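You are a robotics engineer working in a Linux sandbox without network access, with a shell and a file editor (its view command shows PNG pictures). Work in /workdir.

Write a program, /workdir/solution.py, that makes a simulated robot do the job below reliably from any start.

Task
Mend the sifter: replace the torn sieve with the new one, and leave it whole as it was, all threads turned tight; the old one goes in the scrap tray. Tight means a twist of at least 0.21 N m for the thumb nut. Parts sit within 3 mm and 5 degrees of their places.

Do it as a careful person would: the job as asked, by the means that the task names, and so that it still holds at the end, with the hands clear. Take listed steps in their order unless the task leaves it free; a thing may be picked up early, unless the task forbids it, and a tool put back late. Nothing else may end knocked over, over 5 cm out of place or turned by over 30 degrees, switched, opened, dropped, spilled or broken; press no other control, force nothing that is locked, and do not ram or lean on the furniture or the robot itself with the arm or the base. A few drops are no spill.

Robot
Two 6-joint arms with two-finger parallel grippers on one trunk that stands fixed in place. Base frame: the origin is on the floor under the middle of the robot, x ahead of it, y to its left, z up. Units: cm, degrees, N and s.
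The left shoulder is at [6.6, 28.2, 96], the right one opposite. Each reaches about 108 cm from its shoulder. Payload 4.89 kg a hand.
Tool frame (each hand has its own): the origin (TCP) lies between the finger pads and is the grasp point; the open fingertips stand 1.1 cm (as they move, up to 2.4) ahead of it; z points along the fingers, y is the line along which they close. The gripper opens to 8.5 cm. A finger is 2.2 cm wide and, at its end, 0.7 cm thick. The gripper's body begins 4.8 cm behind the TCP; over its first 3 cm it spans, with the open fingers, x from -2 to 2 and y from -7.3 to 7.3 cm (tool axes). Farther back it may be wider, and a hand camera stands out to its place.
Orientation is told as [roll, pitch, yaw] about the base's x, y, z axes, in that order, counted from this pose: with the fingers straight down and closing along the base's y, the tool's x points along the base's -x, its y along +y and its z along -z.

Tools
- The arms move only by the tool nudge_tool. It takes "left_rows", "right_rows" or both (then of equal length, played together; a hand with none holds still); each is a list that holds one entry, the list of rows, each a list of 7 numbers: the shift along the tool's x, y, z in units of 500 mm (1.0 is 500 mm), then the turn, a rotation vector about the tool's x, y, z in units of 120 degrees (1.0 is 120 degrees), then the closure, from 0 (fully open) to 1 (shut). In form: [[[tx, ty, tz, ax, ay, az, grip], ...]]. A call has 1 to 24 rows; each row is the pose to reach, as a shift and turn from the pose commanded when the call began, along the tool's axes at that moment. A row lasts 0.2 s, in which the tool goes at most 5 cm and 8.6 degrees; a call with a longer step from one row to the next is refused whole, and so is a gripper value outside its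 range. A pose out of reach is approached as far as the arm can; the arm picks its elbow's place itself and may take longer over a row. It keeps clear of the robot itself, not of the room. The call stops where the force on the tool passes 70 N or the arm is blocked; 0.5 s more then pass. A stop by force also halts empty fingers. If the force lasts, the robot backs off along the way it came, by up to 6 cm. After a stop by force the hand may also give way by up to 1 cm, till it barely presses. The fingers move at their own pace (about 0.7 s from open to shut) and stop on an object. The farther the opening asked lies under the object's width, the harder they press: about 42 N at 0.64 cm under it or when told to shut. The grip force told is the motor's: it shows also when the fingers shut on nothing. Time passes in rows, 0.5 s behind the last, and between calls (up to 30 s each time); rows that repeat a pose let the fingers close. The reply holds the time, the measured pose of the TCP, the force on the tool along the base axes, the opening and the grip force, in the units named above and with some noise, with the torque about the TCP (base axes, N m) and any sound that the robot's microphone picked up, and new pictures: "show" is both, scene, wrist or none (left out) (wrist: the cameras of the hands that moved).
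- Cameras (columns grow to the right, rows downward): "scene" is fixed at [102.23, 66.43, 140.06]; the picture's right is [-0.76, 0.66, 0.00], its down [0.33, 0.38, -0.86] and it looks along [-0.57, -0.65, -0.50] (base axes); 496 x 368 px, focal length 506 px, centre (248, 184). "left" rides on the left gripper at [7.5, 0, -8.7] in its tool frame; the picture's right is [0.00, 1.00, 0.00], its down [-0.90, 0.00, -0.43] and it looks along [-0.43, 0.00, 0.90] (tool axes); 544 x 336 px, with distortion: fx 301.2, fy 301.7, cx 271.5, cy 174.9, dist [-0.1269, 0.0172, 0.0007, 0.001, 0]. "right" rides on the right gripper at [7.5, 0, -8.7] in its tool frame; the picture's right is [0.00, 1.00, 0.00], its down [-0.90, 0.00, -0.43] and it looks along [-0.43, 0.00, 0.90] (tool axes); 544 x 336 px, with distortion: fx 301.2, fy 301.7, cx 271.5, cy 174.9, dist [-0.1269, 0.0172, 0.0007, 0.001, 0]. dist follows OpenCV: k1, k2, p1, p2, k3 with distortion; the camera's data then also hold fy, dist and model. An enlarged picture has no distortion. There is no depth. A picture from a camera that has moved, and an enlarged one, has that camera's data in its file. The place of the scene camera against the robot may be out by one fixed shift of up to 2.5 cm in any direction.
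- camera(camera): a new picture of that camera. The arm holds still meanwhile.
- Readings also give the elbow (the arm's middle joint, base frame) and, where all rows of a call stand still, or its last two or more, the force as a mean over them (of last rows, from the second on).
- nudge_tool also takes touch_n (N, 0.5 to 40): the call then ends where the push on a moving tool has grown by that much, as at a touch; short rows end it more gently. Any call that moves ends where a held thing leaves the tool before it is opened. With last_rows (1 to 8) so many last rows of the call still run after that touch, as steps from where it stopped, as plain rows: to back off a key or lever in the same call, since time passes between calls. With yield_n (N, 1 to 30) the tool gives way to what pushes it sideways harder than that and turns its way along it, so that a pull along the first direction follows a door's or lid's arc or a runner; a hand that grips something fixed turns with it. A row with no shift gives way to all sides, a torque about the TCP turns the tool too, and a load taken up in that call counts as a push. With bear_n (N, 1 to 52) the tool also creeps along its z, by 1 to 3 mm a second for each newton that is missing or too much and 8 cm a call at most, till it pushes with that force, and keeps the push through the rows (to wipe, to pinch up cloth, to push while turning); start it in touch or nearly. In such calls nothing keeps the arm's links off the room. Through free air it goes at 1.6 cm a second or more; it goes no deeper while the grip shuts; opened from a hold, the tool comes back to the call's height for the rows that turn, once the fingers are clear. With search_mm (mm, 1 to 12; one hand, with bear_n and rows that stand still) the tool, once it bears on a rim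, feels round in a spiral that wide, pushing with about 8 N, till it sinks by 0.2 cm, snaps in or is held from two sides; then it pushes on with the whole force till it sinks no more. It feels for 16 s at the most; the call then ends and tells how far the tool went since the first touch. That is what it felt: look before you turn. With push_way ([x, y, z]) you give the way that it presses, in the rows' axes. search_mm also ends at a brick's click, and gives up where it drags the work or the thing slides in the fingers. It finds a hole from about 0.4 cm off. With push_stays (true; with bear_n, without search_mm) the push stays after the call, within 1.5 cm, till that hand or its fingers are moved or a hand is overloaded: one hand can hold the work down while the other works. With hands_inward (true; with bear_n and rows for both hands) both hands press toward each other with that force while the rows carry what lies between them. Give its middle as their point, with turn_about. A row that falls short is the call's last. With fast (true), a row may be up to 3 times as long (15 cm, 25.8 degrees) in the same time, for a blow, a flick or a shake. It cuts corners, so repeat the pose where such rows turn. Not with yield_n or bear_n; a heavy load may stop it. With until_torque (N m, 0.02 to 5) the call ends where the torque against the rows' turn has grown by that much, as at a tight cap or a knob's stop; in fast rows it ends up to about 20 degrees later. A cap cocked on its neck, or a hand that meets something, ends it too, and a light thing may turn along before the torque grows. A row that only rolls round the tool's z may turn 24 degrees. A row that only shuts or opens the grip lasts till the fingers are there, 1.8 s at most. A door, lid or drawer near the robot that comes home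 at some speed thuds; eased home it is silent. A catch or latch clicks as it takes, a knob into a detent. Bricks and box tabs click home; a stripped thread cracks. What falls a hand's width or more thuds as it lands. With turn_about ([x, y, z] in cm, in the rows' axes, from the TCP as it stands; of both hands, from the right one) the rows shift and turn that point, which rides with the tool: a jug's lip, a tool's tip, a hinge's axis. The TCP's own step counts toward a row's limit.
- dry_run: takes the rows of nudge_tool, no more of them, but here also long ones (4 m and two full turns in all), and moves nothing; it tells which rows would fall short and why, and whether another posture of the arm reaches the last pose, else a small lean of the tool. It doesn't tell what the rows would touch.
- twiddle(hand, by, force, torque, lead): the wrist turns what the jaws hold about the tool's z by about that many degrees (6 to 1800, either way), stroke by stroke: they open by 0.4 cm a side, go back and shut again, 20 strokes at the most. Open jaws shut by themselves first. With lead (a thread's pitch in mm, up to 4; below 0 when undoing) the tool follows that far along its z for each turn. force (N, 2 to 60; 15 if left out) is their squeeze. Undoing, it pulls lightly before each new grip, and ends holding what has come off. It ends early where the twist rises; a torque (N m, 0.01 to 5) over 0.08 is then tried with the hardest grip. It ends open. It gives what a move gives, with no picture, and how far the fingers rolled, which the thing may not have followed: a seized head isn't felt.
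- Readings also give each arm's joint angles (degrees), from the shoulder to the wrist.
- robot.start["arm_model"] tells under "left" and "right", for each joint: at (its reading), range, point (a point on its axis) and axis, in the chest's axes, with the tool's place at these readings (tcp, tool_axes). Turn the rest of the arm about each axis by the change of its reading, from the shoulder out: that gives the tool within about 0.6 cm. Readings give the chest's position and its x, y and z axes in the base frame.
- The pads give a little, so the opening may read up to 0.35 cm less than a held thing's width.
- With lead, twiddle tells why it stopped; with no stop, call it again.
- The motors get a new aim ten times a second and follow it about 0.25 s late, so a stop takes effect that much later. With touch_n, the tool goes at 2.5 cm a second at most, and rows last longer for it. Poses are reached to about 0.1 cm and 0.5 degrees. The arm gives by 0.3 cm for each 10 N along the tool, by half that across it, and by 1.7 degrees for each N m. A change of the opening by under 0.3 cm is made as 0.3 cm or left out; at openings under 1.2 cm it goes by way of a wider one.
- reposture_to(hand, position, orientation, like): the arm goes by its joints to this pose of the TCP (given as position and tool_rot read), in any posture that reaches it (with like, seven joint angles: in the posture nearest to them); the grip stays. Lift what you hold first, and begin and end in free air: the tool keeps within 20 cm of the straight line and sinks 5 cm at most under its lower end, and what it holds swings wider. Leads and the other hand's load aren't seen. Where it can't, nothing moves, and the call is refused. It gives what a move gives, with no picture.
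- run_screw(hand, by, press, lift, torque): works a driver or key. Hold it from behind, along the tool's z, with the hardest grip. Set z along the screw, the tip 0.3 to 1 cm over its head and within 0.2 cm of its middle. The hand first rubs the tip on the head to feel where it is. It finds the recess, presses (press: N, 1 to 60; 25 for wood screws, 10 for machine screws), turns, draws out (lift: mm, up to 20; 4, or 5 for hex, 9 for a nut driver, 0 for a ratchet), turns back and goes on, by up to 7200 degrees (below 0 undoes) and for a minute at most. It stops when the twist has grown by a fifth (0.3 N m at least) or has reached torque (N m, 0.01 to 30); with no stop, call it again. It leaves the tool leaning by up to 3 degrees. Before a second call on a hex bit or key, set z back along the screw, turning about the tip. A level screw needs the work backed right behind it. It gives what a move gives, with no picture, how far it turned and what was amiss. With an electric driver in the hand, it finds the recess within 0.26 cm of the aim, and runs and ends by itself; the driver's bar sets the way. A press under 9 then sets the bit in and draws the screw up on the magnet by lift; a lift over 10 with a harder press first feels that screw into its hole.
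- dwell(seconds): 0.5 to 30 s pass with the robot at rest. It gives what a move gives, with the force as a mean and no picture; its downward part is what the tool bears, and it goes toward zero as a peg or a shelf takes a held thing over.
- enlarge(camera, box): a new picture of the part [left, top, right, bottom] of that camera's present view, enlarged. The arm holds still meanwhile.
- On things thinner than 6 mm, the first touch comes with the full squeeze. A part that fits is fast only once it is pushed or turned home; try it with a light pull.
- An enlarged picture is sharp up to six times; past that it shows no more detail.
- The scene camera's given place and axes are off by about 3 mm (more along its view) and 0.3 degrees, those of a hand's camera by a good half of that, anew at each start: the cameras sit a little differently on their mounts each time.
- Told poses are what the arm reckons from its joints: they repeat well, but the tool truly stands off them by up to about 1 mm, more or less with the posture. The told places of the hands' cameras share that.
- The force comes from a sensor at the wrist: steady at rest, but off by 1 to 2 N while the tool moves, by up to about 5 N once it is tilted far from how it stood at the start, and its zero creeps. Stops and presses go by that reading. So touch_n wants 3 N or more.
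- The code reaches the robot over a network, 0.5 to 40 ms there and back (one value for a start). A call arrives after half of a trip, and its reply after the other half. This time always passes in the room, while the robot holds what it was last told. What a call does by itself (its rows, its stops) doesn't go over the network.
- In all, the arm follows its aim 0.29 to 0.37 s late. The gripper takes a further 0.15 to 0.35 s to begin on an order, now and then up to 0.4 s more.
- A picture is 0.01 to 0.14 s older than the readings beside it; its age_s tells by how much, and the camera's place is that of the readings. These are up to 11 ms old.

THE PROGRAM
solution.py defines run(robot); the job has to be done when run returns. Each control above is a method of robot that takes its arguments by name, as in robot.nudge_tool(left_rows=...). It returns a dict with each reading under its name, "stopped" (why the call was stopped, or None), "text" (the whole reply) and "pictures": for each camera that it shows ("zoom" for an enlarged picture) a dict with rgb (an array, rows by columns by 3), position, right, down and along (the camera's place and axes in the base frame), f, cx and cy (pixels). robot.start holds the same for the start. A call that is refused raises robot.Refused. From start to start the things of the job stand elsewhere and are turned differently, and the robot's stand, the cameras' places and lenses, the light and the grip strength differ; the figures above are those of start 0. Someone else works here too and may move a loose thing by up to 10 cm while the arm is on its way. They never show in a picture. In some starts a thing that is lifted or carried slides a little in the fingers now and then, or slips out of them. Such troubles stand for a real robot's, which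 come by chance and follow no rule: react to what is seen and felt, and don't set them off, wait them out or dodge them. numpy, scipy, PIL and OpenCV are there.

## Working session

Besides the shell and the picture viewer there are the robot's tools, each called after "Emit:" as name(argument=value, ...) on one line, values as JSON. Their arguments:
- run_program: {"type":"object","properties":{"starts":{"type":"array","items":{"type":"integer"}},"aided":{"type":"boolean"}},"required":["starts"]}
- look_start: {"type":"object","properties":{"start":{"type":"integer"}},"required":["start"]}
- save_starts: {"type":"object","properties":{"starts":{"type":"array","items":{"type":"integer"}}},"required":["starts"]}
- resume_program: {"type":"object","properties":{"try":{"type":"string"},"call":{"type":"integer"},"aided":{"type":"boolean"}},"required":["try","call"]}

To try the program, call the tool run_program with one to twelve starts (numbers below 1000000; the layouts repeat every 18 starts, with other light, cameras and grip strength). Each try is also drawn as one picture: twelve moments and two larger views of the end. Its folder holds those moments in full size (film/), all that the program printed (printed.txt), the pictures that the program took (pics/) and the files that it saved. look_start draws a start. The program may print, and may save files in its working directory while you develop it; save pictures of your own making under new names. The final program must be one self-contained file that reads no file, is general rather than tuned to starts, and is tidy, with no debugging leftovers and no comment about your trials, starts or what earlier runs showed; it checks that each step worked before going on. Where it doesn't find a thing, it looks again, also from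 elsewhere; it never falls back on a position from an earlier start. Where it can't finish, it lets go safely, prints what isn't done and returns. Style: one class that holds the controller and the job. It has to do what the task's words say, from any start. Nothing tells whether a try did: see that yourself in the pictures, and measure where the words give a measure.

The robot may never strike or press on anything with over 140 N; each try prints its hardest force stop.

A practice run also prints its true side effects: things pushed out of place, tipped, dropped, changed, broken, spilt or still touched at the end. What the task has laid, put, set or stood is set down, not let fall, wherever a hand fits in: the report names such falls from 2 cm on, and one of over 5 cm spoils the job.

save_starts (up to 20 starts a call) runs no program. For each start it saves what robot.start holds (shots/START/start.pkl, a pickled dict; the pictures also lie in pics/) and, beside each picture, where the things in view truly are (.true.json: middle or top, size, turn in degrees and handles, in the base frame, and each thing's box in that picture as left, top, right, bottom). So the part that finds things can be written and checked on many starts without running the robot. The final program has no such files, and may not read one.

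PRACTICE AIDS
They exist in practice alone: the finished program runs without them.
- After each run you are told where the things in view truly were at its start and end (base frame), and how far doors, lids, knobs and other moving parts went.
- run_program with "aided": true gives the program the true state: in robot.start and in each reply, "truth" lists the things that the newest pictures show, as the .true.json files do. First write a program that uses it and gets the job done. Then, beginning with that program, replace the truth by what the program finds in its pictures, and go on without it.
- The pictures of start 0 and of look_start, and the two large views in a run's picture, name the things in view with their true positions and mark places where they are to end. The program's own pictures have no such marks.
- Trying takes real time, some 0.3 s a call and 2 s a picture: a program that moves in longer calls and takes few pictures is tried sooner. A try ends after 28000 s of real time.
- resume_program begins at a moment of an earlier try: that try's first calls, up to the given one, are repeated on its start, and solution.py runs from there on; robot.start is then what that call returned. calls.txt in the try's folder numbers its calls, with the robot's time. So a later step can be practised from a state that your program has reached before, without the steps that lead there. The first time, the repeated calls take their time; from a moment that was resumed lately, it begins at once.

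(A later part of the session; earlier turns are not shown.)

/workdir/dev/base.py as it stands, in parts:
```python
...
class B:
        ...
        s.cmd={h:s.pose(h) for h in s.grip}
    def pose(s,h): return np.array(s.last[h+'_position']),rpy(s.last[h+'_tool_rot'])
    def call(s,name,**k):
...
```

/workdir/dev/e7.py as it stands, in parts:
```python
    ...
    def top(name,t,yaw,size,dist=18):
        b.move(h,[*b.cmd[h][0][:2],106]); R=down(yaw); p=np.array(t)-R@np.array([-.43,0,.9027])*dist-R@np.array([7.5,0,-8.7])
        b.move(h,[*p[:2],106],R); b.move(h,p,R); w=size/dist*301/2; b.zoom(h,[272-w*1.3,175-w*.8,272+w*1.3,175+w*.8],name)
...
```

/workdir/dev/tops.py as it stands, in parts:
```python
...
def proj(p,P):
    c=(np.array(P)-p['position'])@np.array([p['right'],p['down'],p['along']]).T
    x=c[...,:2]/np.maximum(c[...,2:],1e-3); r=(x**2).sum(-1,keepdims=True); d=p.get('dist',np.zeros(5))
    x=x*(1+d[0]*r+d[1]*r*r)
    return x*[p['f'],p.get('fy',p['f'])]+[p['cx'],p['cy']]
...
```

View /workdir/pics/tops.png

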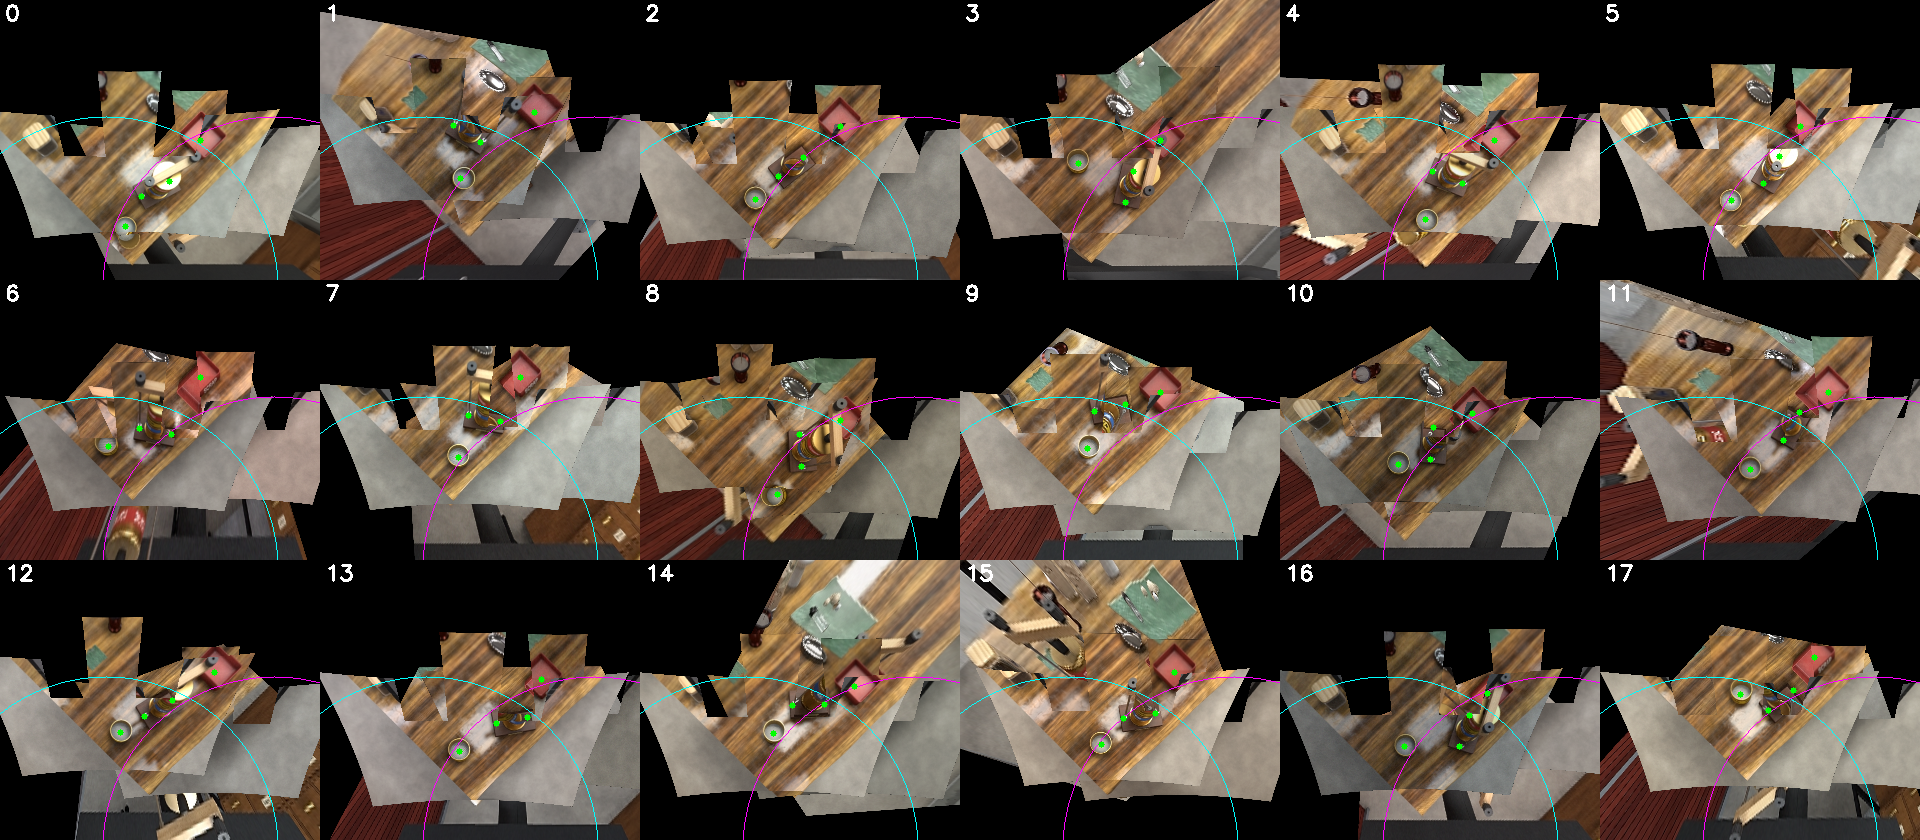

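```bash
mkdir -p /workdir/src && cd /workdir && cat > src/0_head.py <<'E'
"""Mend the sifter: take it apart, scrap the torn sieve and rebuild it with the new one.

Lengths are in cm and angles in degrees. Poses are 4 x 4 matrices in the base frame. A part's
origin is the middle of its top. A hand's origin is its TCP, with z from the fingers up to the
wrist, y along the closing line and x away from the camera.
"""
import math
from types import SimpleNamespace

import cv2
import numpy as np
from scipy.optimize import least_squares
from scipy.spatial.transform import Rotation

HANDS = ("left", "right")
TOOL = np.diag([-1.0, 1.0, -1.0, 1.0])
FULL_OPENING = 8.5
FINGERTIP = 2.5
PINCH = 1.8
WRIST_RANGE = 165.0
UPPER_ARM, FOREARM, ARM_OFFSET, WRIST_LINK, HAND_LENGTH = 42.5, 39.2, 13.3, 10.0, 24.2

TABLE = 76.0
POST_OFFSET = 8.0
ROD_TOP = TABLE + 20.0
NUT_TOP = TABLE + 20.7
BAR_TOP = TABLE + 19.1
LID_TOP = TABLE + 17.7
TOP_RIM = TABLE + 15.3
SIEVE_STEP = 3.2
TRAY_FLOOR = TABLE + 0.4
THREAD_PITCH = 0.125
THREAD_TURNS = 6.2
SEAT_TORQUE = 0.12
TIGHT_TORQUE = 0.30

# Lowest and highest hue (degrees), saturation and value.
GREY = ((-180, 0.0, 0.1), (180, 0.25, 1.0))
DULL = ((-180, 0.0, 0.2), (180, 0.45, 1.0))
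PALE = ((15, 0.1, 0.45), (65, 0.6, 1.0))
RED = ((-25, 0.25, 0.2), (14, 1.0, 1.0))
WOOD = ((15, 0.3, 0.12), (45, 0.9, 1.0))


class SifterMender:
    """Controls both arms and does the job."""

E
cat > src/2_geom.py <<'E'
    # ---- Geometry

    @staticmethod
    def _pose(x=0.0, y=0.0, z=0.0, roll=0.0, pitch=0.0, yaw=0.0):
        pose = np.eye(4)
        pose[:3, :3] = Rotation.from_euler("xyz", (roll, pitch, yaw), degrees=True).as_matrix()
        pose[:3, 3] = x, y, z
        return pose

    @staticmethod
    def _values(pose):
        """The six numbers that _pose takes."""
        return np.r_[pose[:3, 3], Rotation.from_matrix(pose[:3, :3]).as_euler("xyz", degrees=True)]

    @staticmethod
    def _apply(pose, points):
        return np.asarray(points) @ pose[..., :3, :3].swapaxes(-1, -2) + pose[..., None, :3, 3]

    @staticmethod
    def _apart(first, second):
        """Level distance between two poses."""
        return math.dist(first[:2, 3], second[:2, 3])

    @staticmethod
    def _wrap(angle):
        return (angle + 180.0) % 360.0 - 180.0

    @staticmethod
    def _at_height(pose, z):
        pose = pose.copy()
        pose[2, 3] = z
        return pose

    @staticmethod
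    def _ring(radius, z=0.0, count=36, x=0.0, facing=0):
        """Points, tangents and the side from which each shows (outward 1, inward -1, any 0)."""
        angle = np.linspace(0, 2 * np.pi, count, endpoint=False) + 0.1
        out = np.c_[np.cos(angle), np.sin(angle), np.zeros(count)]
        return np.array([out * radius + (x, 0, z), np.cross((0, 0, 1), out), out * facing])

    @staticmethod
    def _rectangle(half_x, half_y, corner, spacing):
        """The straight parts of a level rectangle, laid out as in _ring."""
        rows = []
        for along, length, width in (((1, 0, 0), half_x, half_y), ((0, 1, 0), half_y, half_x)):
            along, across = np.array(along), np.cross((0, 0, 1), along)
            for t in np.linspace(corner - length, length - corner, round(2 * length / spacing)):
                rows += [(along * t + across * side, along, (0, 0, 0)) for side in (-width, width)]
        return np.array(rows).swapaxes(0, 1)

    def _make_shapes(self):
        """What each kind of thing looks like, the room that it takes and how it is gripped."""
        ring, rectangle = self._ring, self._rectangle

        def shape(edges, probes, colour, step, radius, height, period=0, centres=(0.0,), **grip):
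            return SimpleNamespace(
                edges=np.concatenate(edges, axis=1), probes=probes[0], colour=colour, step=step,
                radius=radius, height=height, period=period, centres=centres, **grip)

        rim = [ring(5.0, 0, 48), ring(4.7, 0, 48), ring(4.7, -3.0, 48, facing=-1)]
        wall = dict(pinch=(4.85, -1.25), width=0.4, squeeze=0.0, opening=2.5)
        tip = [ring(0.275, 0, 24), ring(0.4, -0.125, 24, facing=-1)]
        holes = [ring(0.5, 0, 12, x) for x in (-POST_OFFSET, POST_OFFSET)]
        return {
            "nut": shape([ring(1.47), ring(0.41, 0, 24), ring(1.47, -1.15, 24, facing=1)],
                         ring(0.95, 0, 8), GREY, 0.12, 1.5, 1.6,
                         pinch=(0.0, -0.6), width=2.95, squeeze=2.6, opening=4.6),
            "bar": shape([rectangle(9.5, 1.3, 0.3, 0.6), *holes], ring(0.6, 0, 6), PALE, 0.25,
                         2.0, 1.4, 180, (-8.0, -4.0, 0.0, 4.0, 8.0),
                         pinch=(0.0, -0.5), width=2.65, squeeze=2.15, opening=4.6),
            "lid": shape([ring(1.5), ring(5.05, -2.1, 48)], ring(0.8, 0, 8), GREY, 0.2, 5.05, 3.0,
                         pinch=(0.0, -0.8), width=3.0, squeeze=2.5, opening=4.8),
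            "sieve": shape(rim, ring(1.5, -3.0, 8), GREY, 0.2, 5.0, 3.9, **wall),
            "torn sieve": shape(rim, ring(2.5, -3.0, 8), DULL, 0.2, 5.0, 3.9, **wall),
            "tray": shape([rectangle(7.5, 7.5, 1.5, 1.0)], ring(3.5, -2.6, 8), RED, 0.4,
                          9.5, 3.0, 90),
            "bare rod": shape([*tip, ring(0.8, -2.3, 24)], ring(0.1, 0, 3), GREY, 0.06, 0.8, 2.3),
            "rod in bar": shape([*tip, ring(0.5, -0.9, 24, facing=1)], ring(0.1, 0, 3), GREY,
                                0.06, 0.8, 0.9),
        }

    def _hull(self, shape):
        """Points round the top and the bottom of a shape, in its own frame."""
        return np.concatenate([self._ring(shape.radius, z, 12, x)[0]
                               for x in shape.centres for z in (0.0, -shape.height)])

E
cat > src/4_vision.py <<'E'
    # ---- Pictures

    def _view(self, hand, picture):
        """A picture with its calibrated camera and a mask of what the fingers leave free."""
        told = np.eye(4)
        told[:3] = np.c_[picture["right"], picture["down"], picture["along"], picture["position"]]
        view = SimpleNamespace(
            told=told, pose=told @ self.arms[hand].correction, size=picture["rgb"].shape[1::-1],
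            focal=np.array([picture["f"], picture.get("fy", picture["f"])]),
            centre=np.array([picture["cx"], picture["cy"]]), dist=picture.get("dist", np.zeros(5)))
        rgb = picture["rgb"].astype(np.float32) / 255
        view.image = rgb / rgb.mean()
        view.hsv = cv2.cvtColor(cv2.GaussianBlur(rgb, (0, 0), 1.2), cv2.COLOR_RGB2HSV)
        view.hsv[..., 0] = self._wrap(view.hsv[..., 0])
        view.free = np.ones(rgb.shape[:2], np.uint8)
        inner = self.state[f"{hand}_grip_width"] / 2
        tip = FINGERTIP - (inner / 3.7) ** 3
        for side in (-1, 1):
            for half, ys, zs in ((1.2, (inner - 0.1, inner + 1.2), (-tip - 0.1, 2.0)),
                                 (1.5, (inner + 0.3, inner + 2.6), (0.8, 3.0)),
                                 (2.0, (inner + 0.8, 7.5), (3.0, 5.0))):
                box = [(x, side * y, z) for x in (-half, half) for y in ys for z in zs]
                self._mask(view, self._apply(self._hand(hand), box))
        return view

    def _mask(self, view, points):
        outline = cv2.convexHull(np.int32(self._project(view, points).clip(-9999, 9999)))
        cv2.fillConvexPoly(view.free, outline, 0)

    @staticmethod
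    def _project(view, points):
        local = (points - view.pose[:3, 3]) @ view.pose[:3, :3]
        depth = np.maximum(local[..., 2], 0.5)
        x, y = local[..., 0] / depth, local[..., 1] / depth
        k1, k2, p1, p2, k3 = view.dist
        r2 = x * x + y * y
        radial = 1 + r2 * (k1 + r2 * (k2 + r2 * k3))
        return view.centre + view.focal * np.stack(
            [x * radial + 2 * p1 * x * y + p2 * (r2 + 2 * x * x),
             y * radial + 2 * p2 * x * y + p1 * (r2 + 2 * y * y)], axis=-1)

    @staticmethod
    def _sample(image, pixels):
        """Values of an image at the given pixels, and zero outside it."""
        grid = np.float32(pixels).clip(-9, 9999).reshape(-1, 2)
        padded = np.resize(grid, (len(grid) // 1024 + 1, 1024, 2))
        values = cv2.remap(np.float32(image), padded, None, cv2.INTER_LINEAR)
        return values.reshape(-1, *image.shape[2:])[:len(grid)].reshape(
            pixels.shape[:-1] + image.shape[2:])

    @staticmethod
    def _coloured(view, colour):
        return (cv2.inRange(view.hsv, *np.float32(colour)) > 0) & (view.free > 0)

    @staticmethod
    def _scale(view, pose):
        """Pixels to a centimetre at a place."""
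        return view.focal[0] / math.dist(view.pose[:3, 3], pose[:3, 3])

    @staticmethod
    def _gradients(view, blur):
        """The colour structure tensor, scaled to the squared height of a step."""
        image = cv2.GaussianBlur(view.image, (0, 0), blur)
        gx, gy = (cv2.Sobel(image, -1, *order, scale=blur * 0.31) for order in ((1, 0), (0, 1)))
        return np.dstack([(gx * gx).mean(2), (gx * gy).mean(2), (gy * gy).mean(2)])

    def _edge_strength(self, tensor, pixels, normals):
        """Squared contrast across the given normals, and in all directions together."""
        xx, xy, yy = np.moveaxis(self._sample(tensor, pixels), -1, 0)
        nx, ny = normals[..., 0], normals[..., 1]
        return np.maximum(xx * nx * nx + 2 * xy * nx * ny + yy * ny * ny, 0), xx + yy

    def _outline(self, view, shape, poses):
        """Pixels, normals and visibility of a shape's edge points at one pose or at many."""
        points = self._apply(poses, shape.edges[0])
        tangents, facing = (part @ poses[..., :3, :3].swapaxes(-1, -2) for part in shape.edges[1:])
        pixels = self._project(view, points)
        along = self._project(view, points + 0.01 * tangents) - pixels
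        normals = along[..., ::-1] * (1, -1) / (np.linalg.norm(along, axis=-1)[..., None] + 1e-9)
        shown = (facing * (view.pose[:3, 3] - points)).sum(-1) >= 0
        return pixels, normals, shown & (self._sample(view.free, pixels) > 0.99)

    def _fit(self, view, shape, start, freedom, slack=None):
        """Pull a shape onto a picture's edges.

        freedom gives the expected error of start along and about its own axes (zero holds it).
        Returns the pose and the share of the outline that the picture bears out.
        """
        scale, free = self._scale(view, start), np.flatnonzero(freedom)
        tensor = self._gradients(view, max(0.8, 0.02 * scale))
        noise, prior = max(0.6, 0.02 * scale), np.diag(np.take(freedom, free) ** -2.0)
        change, probe = np.zeros(6), np.diag([0.01] * 3 + [0.1] * 3)
        for shrink in (1.0, 1.0, 0.7, 0.5, 0.35, 0.25, 0.25):
            reach = max(2.5, (slack or 2 * shape.step) * scale * shrink)
            pose = start @ self._pose(*change)
            pixels, normals, shown = self._outline(view, shape, pose)
            offsets = np.arange(-math.ceil(reach) - 1, math.ceil(reach) + 2)
            across, total = self._edge_strength(
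                tensor, pixels[:, None] + offsets[:, None] * normals[:, None], normals[:, None])
            height = np.sqrt(across)
            before, middle, after = height[:, :-2], height[:, 1:-1], height[:, 2:]
            peaks = (middle > before) & (middle >= after) & (across > 0.7 * total)[:, 1:-1]
            merit = peaks * np.minimum(middle, 0.4) * np.exp(-(offsets[1:-1] / reach) ** 2)
            best = np.arange(len(pixels)), merit.argmax(1)
            bend = np.minimum(before - 2 * middle + after, -1e-9)[best]
            error = offsets[1:-1][best[1]] + ((before - after)[best] / (2 * bend)).clip(-1, 1)
            strength = middle[best] * peaks[best] * shown
            weight = strength ** 2 / (strength ** 2 + 0.01) / (1 + (2.5 * error / reach) ** 2)
            weight *= 20 / len(pixels) / noise ** 2
            nudged = np.array([start @ self._pose(*(change + probe[k])) for k in free])
            moved = self._project(view, self._apply(nudged, shape.edges[0])) - pixels
            slope = (moved * normals).sum(-1) / probe[free, free][:, None]
            change[free] += np.linalg.solve((slope * weight) @ slope.T + prior,
                                            (slope * weight) @ error - prior @ change[free])
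        borne_out = (strength > 0.04) & (np.abs(error) < max(1.2, 0.07 * scale))
        return start @ self._pose(*change), borne_out.sum() / max(shown.sum(), 0.5 * len(shown))

    def _detect(self, view, shape, near, reach):
        """Upright things of a shape within reach of a pose and at its height, the clearest first."""
        x, y, z, _, _, yaw = self._values(near)
        step = max(shape.step, 1.2 / self._scale(view, near))
        line = np.arange(-reach, reach + step, step)
        shifts = np.stack(np.meshgrid(x + line, y + line, [z]), axis=-1).reshape(-1, 3)
        colour = self._sample(self._coloured(view, shape.colour),
                              self._project(view, shifts[:, None] + shape.probes)).mean(1)
        shifts = shifts[colour > 0.6]
        half_turn = min(shape.period / 2, 6 * reach)
        tensor = self._gradients(view, max(0.8, 0.6 * step * self._scale(view, near)))
        scores, yaws = np.full(len(shifts), -1.0), np.zeros(len(shifts))
        for turn in np.arange(-half_turn, half_turn + 1, 3.0):
            for first in range(0, len(shifts), 4000):
                batch = slice(first, first + 4000)
                poses = np.tile(self._pose(yaw=yaw + turn), (len(shifts[batch]), 1, 1))
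                poses[:, :3, 3] = shifts[batch]
                pixels, normals, shown = self._outline(view, shape, poses)
                across, total = self._edge_strength(tensor, pixels, normals)
                score = ((2 * across - total) / (total + 0.02) * shown).mean(1)
                yaws[batch][score > scores[batch]] = yaw + turn
                scores[batch] = np.maximum(score, scores[batch])
        found, freedom = [], (1.0, 1.0, 0, 0, 0, 5.0 if shape.period else 0)
        for _ in range(6):
            if not len(scores) or scores.max() < 0.1:
                break
            best = scores.argmax()
            start = self._pose(*shifts[best], yaw=yaws[best])
            found.append(self._fit(view, shape, start, freedom, 2 * step))
            scores[np.linalg.norm(shifts - shifts[best], axis=1) < 0.5 * shape.radius + step] = -1
        return sorted(found, key=lambda sighting: -sighting[1])

E
cat > dev/off.py <<'E'
import sys,pickle,json,time,numpy as np,cv2
sys.path.insert(0,'dev')
from types import SimpleNamespace
def build(parts):
    ns={}; exec(compile(''.join(open('src/'+p).read() for p in parts),'sol','exec'),ns); return ns
import glob,os
ns=build(sorted(os.path.basename(p) for p in glob.glob('src/*.py')))
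M=ns['SifterMender']
def mk(state):
    m=M.__new__(M); m.state=state
    m.arms={h:SimpleNamespace(correction=np.eye(4)) for h in ('left','right')}
    m.shapes=m._make_shapes()
    m._hand=lambda h: m._pose(*m.state[h+'_position'],*m.state[h+'_tool_rot'])
    return m
def draw(m,view,rgb,items,k=2):
    im=rgb.copy(); im[view.free==0]=im[view.free==0]*.6+np.array([0,0,90])
    im=cv2.resize(im,None,fx=k,fy=k,interpolation=cv2.INTER_CUBIC)
    for shape,pose,q in items:
        px,n,sh=m._outline(view,shape,pose)
        for p in px[sh]: cv2.circle(im,tuple(np.int32((p+.5)*k*16-8)),20,(0,255,0) if q>.7 else (255,0,255),-1,cv2.LINE_AA,4)
        c=m._project(view,pose[:3,3]); cv2.putText(im,'%.2f'%q,tuple(np.int32(c*k)+[8,0]),0,.6,(0,255,255),2)
    return im
def grid(ims,cols,name):
    h=max(i.shape[0] for i in ims); w=max(i.shape[1] for i in ims)
    W=np.zeros((h*-(-len(ims)//cols),w*cols,3),np.uint8)
    for k,i in enumerate(ims): W[k//cols*h:k//cols*h+i.shape[0],k%cols*w:k%cols*w+i.shape[1]]=i
    cv2.imwrite(name,W[:,:,::-1])
E
cat > dev/t1.py <<'E'
from off import *
cases=[('002_start0/a2','nut','thumb nut',96.7),('002_start0/a10','sieve','new sieve',79.9),('005_start0/c5','nut','thumb nut',77.6),('005_start0/c6','rod in bar','stand',96),('005_start0/c14','bare rod','stand',96),
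('005_start0/c11','bar','clamp bar',77.4),('005_start0/c12','lid','lid',93.7),('005_start0/c17','lid','lid',79),('005_start0/c18','sieve','red',91.3),('005_start0/red5','torn sieve','torn',88.1),('005_start0/torn4','torn sieve','torn',80.3),('005_start0/c12','tray','tray',79),('005_start0/c12','bare rod','stand',96),('005_start0/red4','sieve','red',79.9),('005_start0/torn5','sieve','blue',84.9)]
ims=[]
for f,kind,name,z in cases:
    p=pickle.load(open(f'runs/{f}.pkl','rb')); m=mk(p['reply']); h='left' if np.linalg.norm(p['position']-p['reply']['left_position'])<13 else 'right'
    v=m._view(h,p); T=[t for t in p['truth'] if name in t['name']]
    T.sort(key=lambda t:np.linalg.norm(m._project(v,np.array(t.get('centre',t.get('top'))))-v.centre))
    c=T[0].get('centre',T[0].get('top'))
    t0=time.time(); r=m._detect(v,m.shapes[kind],m._pose(c[0],c[1],z,yaw=T[0]['yaw']),12)
    print(f,kind,c,T[0]['yaw'],'%.1fs'%(time.time()-t0),[(np.round(m._values(a)[[0,1,5]],2).tolist(),round(float(q),2)) for a,q in r[:3]])
    ims.append(draw(m,v,p['rgb'],[(m.shapes[kind],a,q) for a,q in r if q>.5]))
grid(ims[:6],2,'pics/v1.png'); grid(ims[6:12],2,'pics/v2.png'); grid(ims[12:],2,'pics/v3.png')
E
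python dev/t1.py
```

```text
Traceback (most recent call last):
  File "/workdir/dev/t1.py", line 6, in <module>
    p=pickle.load(open(f'runs/{f}.pkl','rb')); m=mk(p['reply']); h='left' if np.linalg.norm(p['position']-p['reply']['left_position'])<13 else 'right'
                                                    ~^^^^^^^^^
KeyError: 'reply'
```

```bash
cd /workdir && python - <<'E'
s=open('dev/t1.py').read()
s=s.replace("m=mk(p['reply']);","p.setdefault('reply',dict(left_position=[0,0,500],left_tool_rot=[0,0,0],left_grip_width=8.5,right_position=[0,0,500],right_tool_rot=[0,0,0],right_grip_width=8.5)); m=mk(p['reply']);")
open('dev/t1.py','w').write(s)
E
python dev/t1.py
```

```text
Traceback (most recent call last):
  File "/workdir/dev/t1.py", line 7, in <module>
    v=m._view(h,p); T=[t for t in p['truth'] if name in t['name']]
                                  ~^^^^^^^^^
KeyError: 'truth'
```

```bash
cd /workdir && python - <<'E'
s=open('dev/t1.py').read()
s=s.replace("v=m._view(h,p);","p.setdefault('truth',[t for t in json.load(open('shots/0/pics/000_left.true.json'))['things']]); h='left'; v=m._view(h,p);")
open('dev/t1.py','w').write(s)
E
python dev/t1.py
```

```text
002_start0/a2 nut [51.8, 24.4, 95.9] -62.0 0.2s [([52.03, 24.35, -62.0], 0.84), ([51.05, 23.83, -62.0], 0.26), ([52.09, 23.2, -62.0], 0.23)]
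002_start0/a10 sieve [36.6, 32.4, 77.9] -114.0 0.3s [([36.66, 32.37, -114.0], 0.65), ([39.02, 31.4, -114.0], 0.22), ([34.47, 34.01, -114.0], 0.19)]
005_start0/c5 nut [57.0, 52.2, 76.8] -137.0 0.3s [([57.1, 52.12, -137.0], 0.91), ([50.16, 47.4, -137.0], 0.33), ([50.42, 46.68, -137.0], 0.26)]
005_start0/c6 rod in bar [55.7, 17.4, 86.0] -61.0 0.1s [([51.98, 24.35, -61.0], 0.98), ([51.57, 24.02, -61.0], 0.4)]
005_start0/c14 bare rod [55.7, 17.5, 86.0] -62.0 0.2s [([52.16, 24.56, -62.0], 0.61), ([52.21, 22.49, -62.0], 0.32), ([51.77, 24.16, -62.0], 0.29)]
005_start0/c11 bar [68.2, 53.5, 76.7] -63.0 6.4s [([68.13, 53.61, -63.08], 0.95), ([66.47, 56.88, -63.07], 0.78), ([67.21, 55.42, -63.09], 0.77)]
005_start0/c12 lid [55.8, 17.5, 92.2] -62.0 0.2s [([55.93, 17.47, -62.0], 0.7), ([60.35, 9.85, -62.0], 0.26), ([56.69, 14.45, -62.0], 0.21)]
005_start0/c17 lid [75.0, 31.3, 77.5] -62.0 0.2s [([74.98, 31.32, -62.0], 0.65), ([81.96, 31.33, -62.0], 0.25), ([64.85, 31.55, -62.0], 0.23)]
005_start0/c18 sieve [55.9, 17.6, 89.3] -62.0 0.3s [([55.97, 17.46, -62.0], 0.83), ([58.44, 18.35, -62.0], 0.4), ([58.56, 15.63, -62.0], 0.31)]
005_start0/red5 torn sieve [55.9, 17.6, 86.1] -63.0 0.5s [([55.98, 17.42, -63.0], 0.79), ([58.54, 18.21, -63.0], 0.32), ([53.1, 17.25, -63.0], 0.23)]
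005_start0/torn4 torn sieve [78.5, -6.4, 78.3] -63.0 0.4s [([78.47, -6.42, -63.0], 0.74), ([78.59, -9.14, -63.0], 0.29), ([75.86, -5.13, -63.0], 0.26)]
005_start0/c12 tray [79.9, -5.0, 76.4] -45.0 0.7s [([79.91, -5.32, -45.36], 0.89), ([75.82, -9.48, -43.89], 0.51), ([76.69, -1.95, -46.68], 0.49)]
005_start0/c12 bare rod [55.7, 17.5, 86.0] -62.0 0.6s [([59.67, 10.29, -62.0], 0.9), ([52.14, 24.56, -62.0], 0.85), ([56.15, 12.81, -62.0], 0.4)]
005_start0/red4 sieve [61.3, 38.9, 77.9] -63.0 0.6s [([61.31, 39.0, -63.0], 0.72), ([63.76, 38.2, -63.0], 0.32), ([59.06, 40.8, -63.0], 0.28)]
005_start0/torn5 sieve [55.8, 17.6, 83.0] -62.0 0.3s [([55.95, 17.48, -62.0], 0.85), ([58.44, 18.37, -62.0], 0.27), ([63.07, 13.91, -62.0], 0.27)]
```

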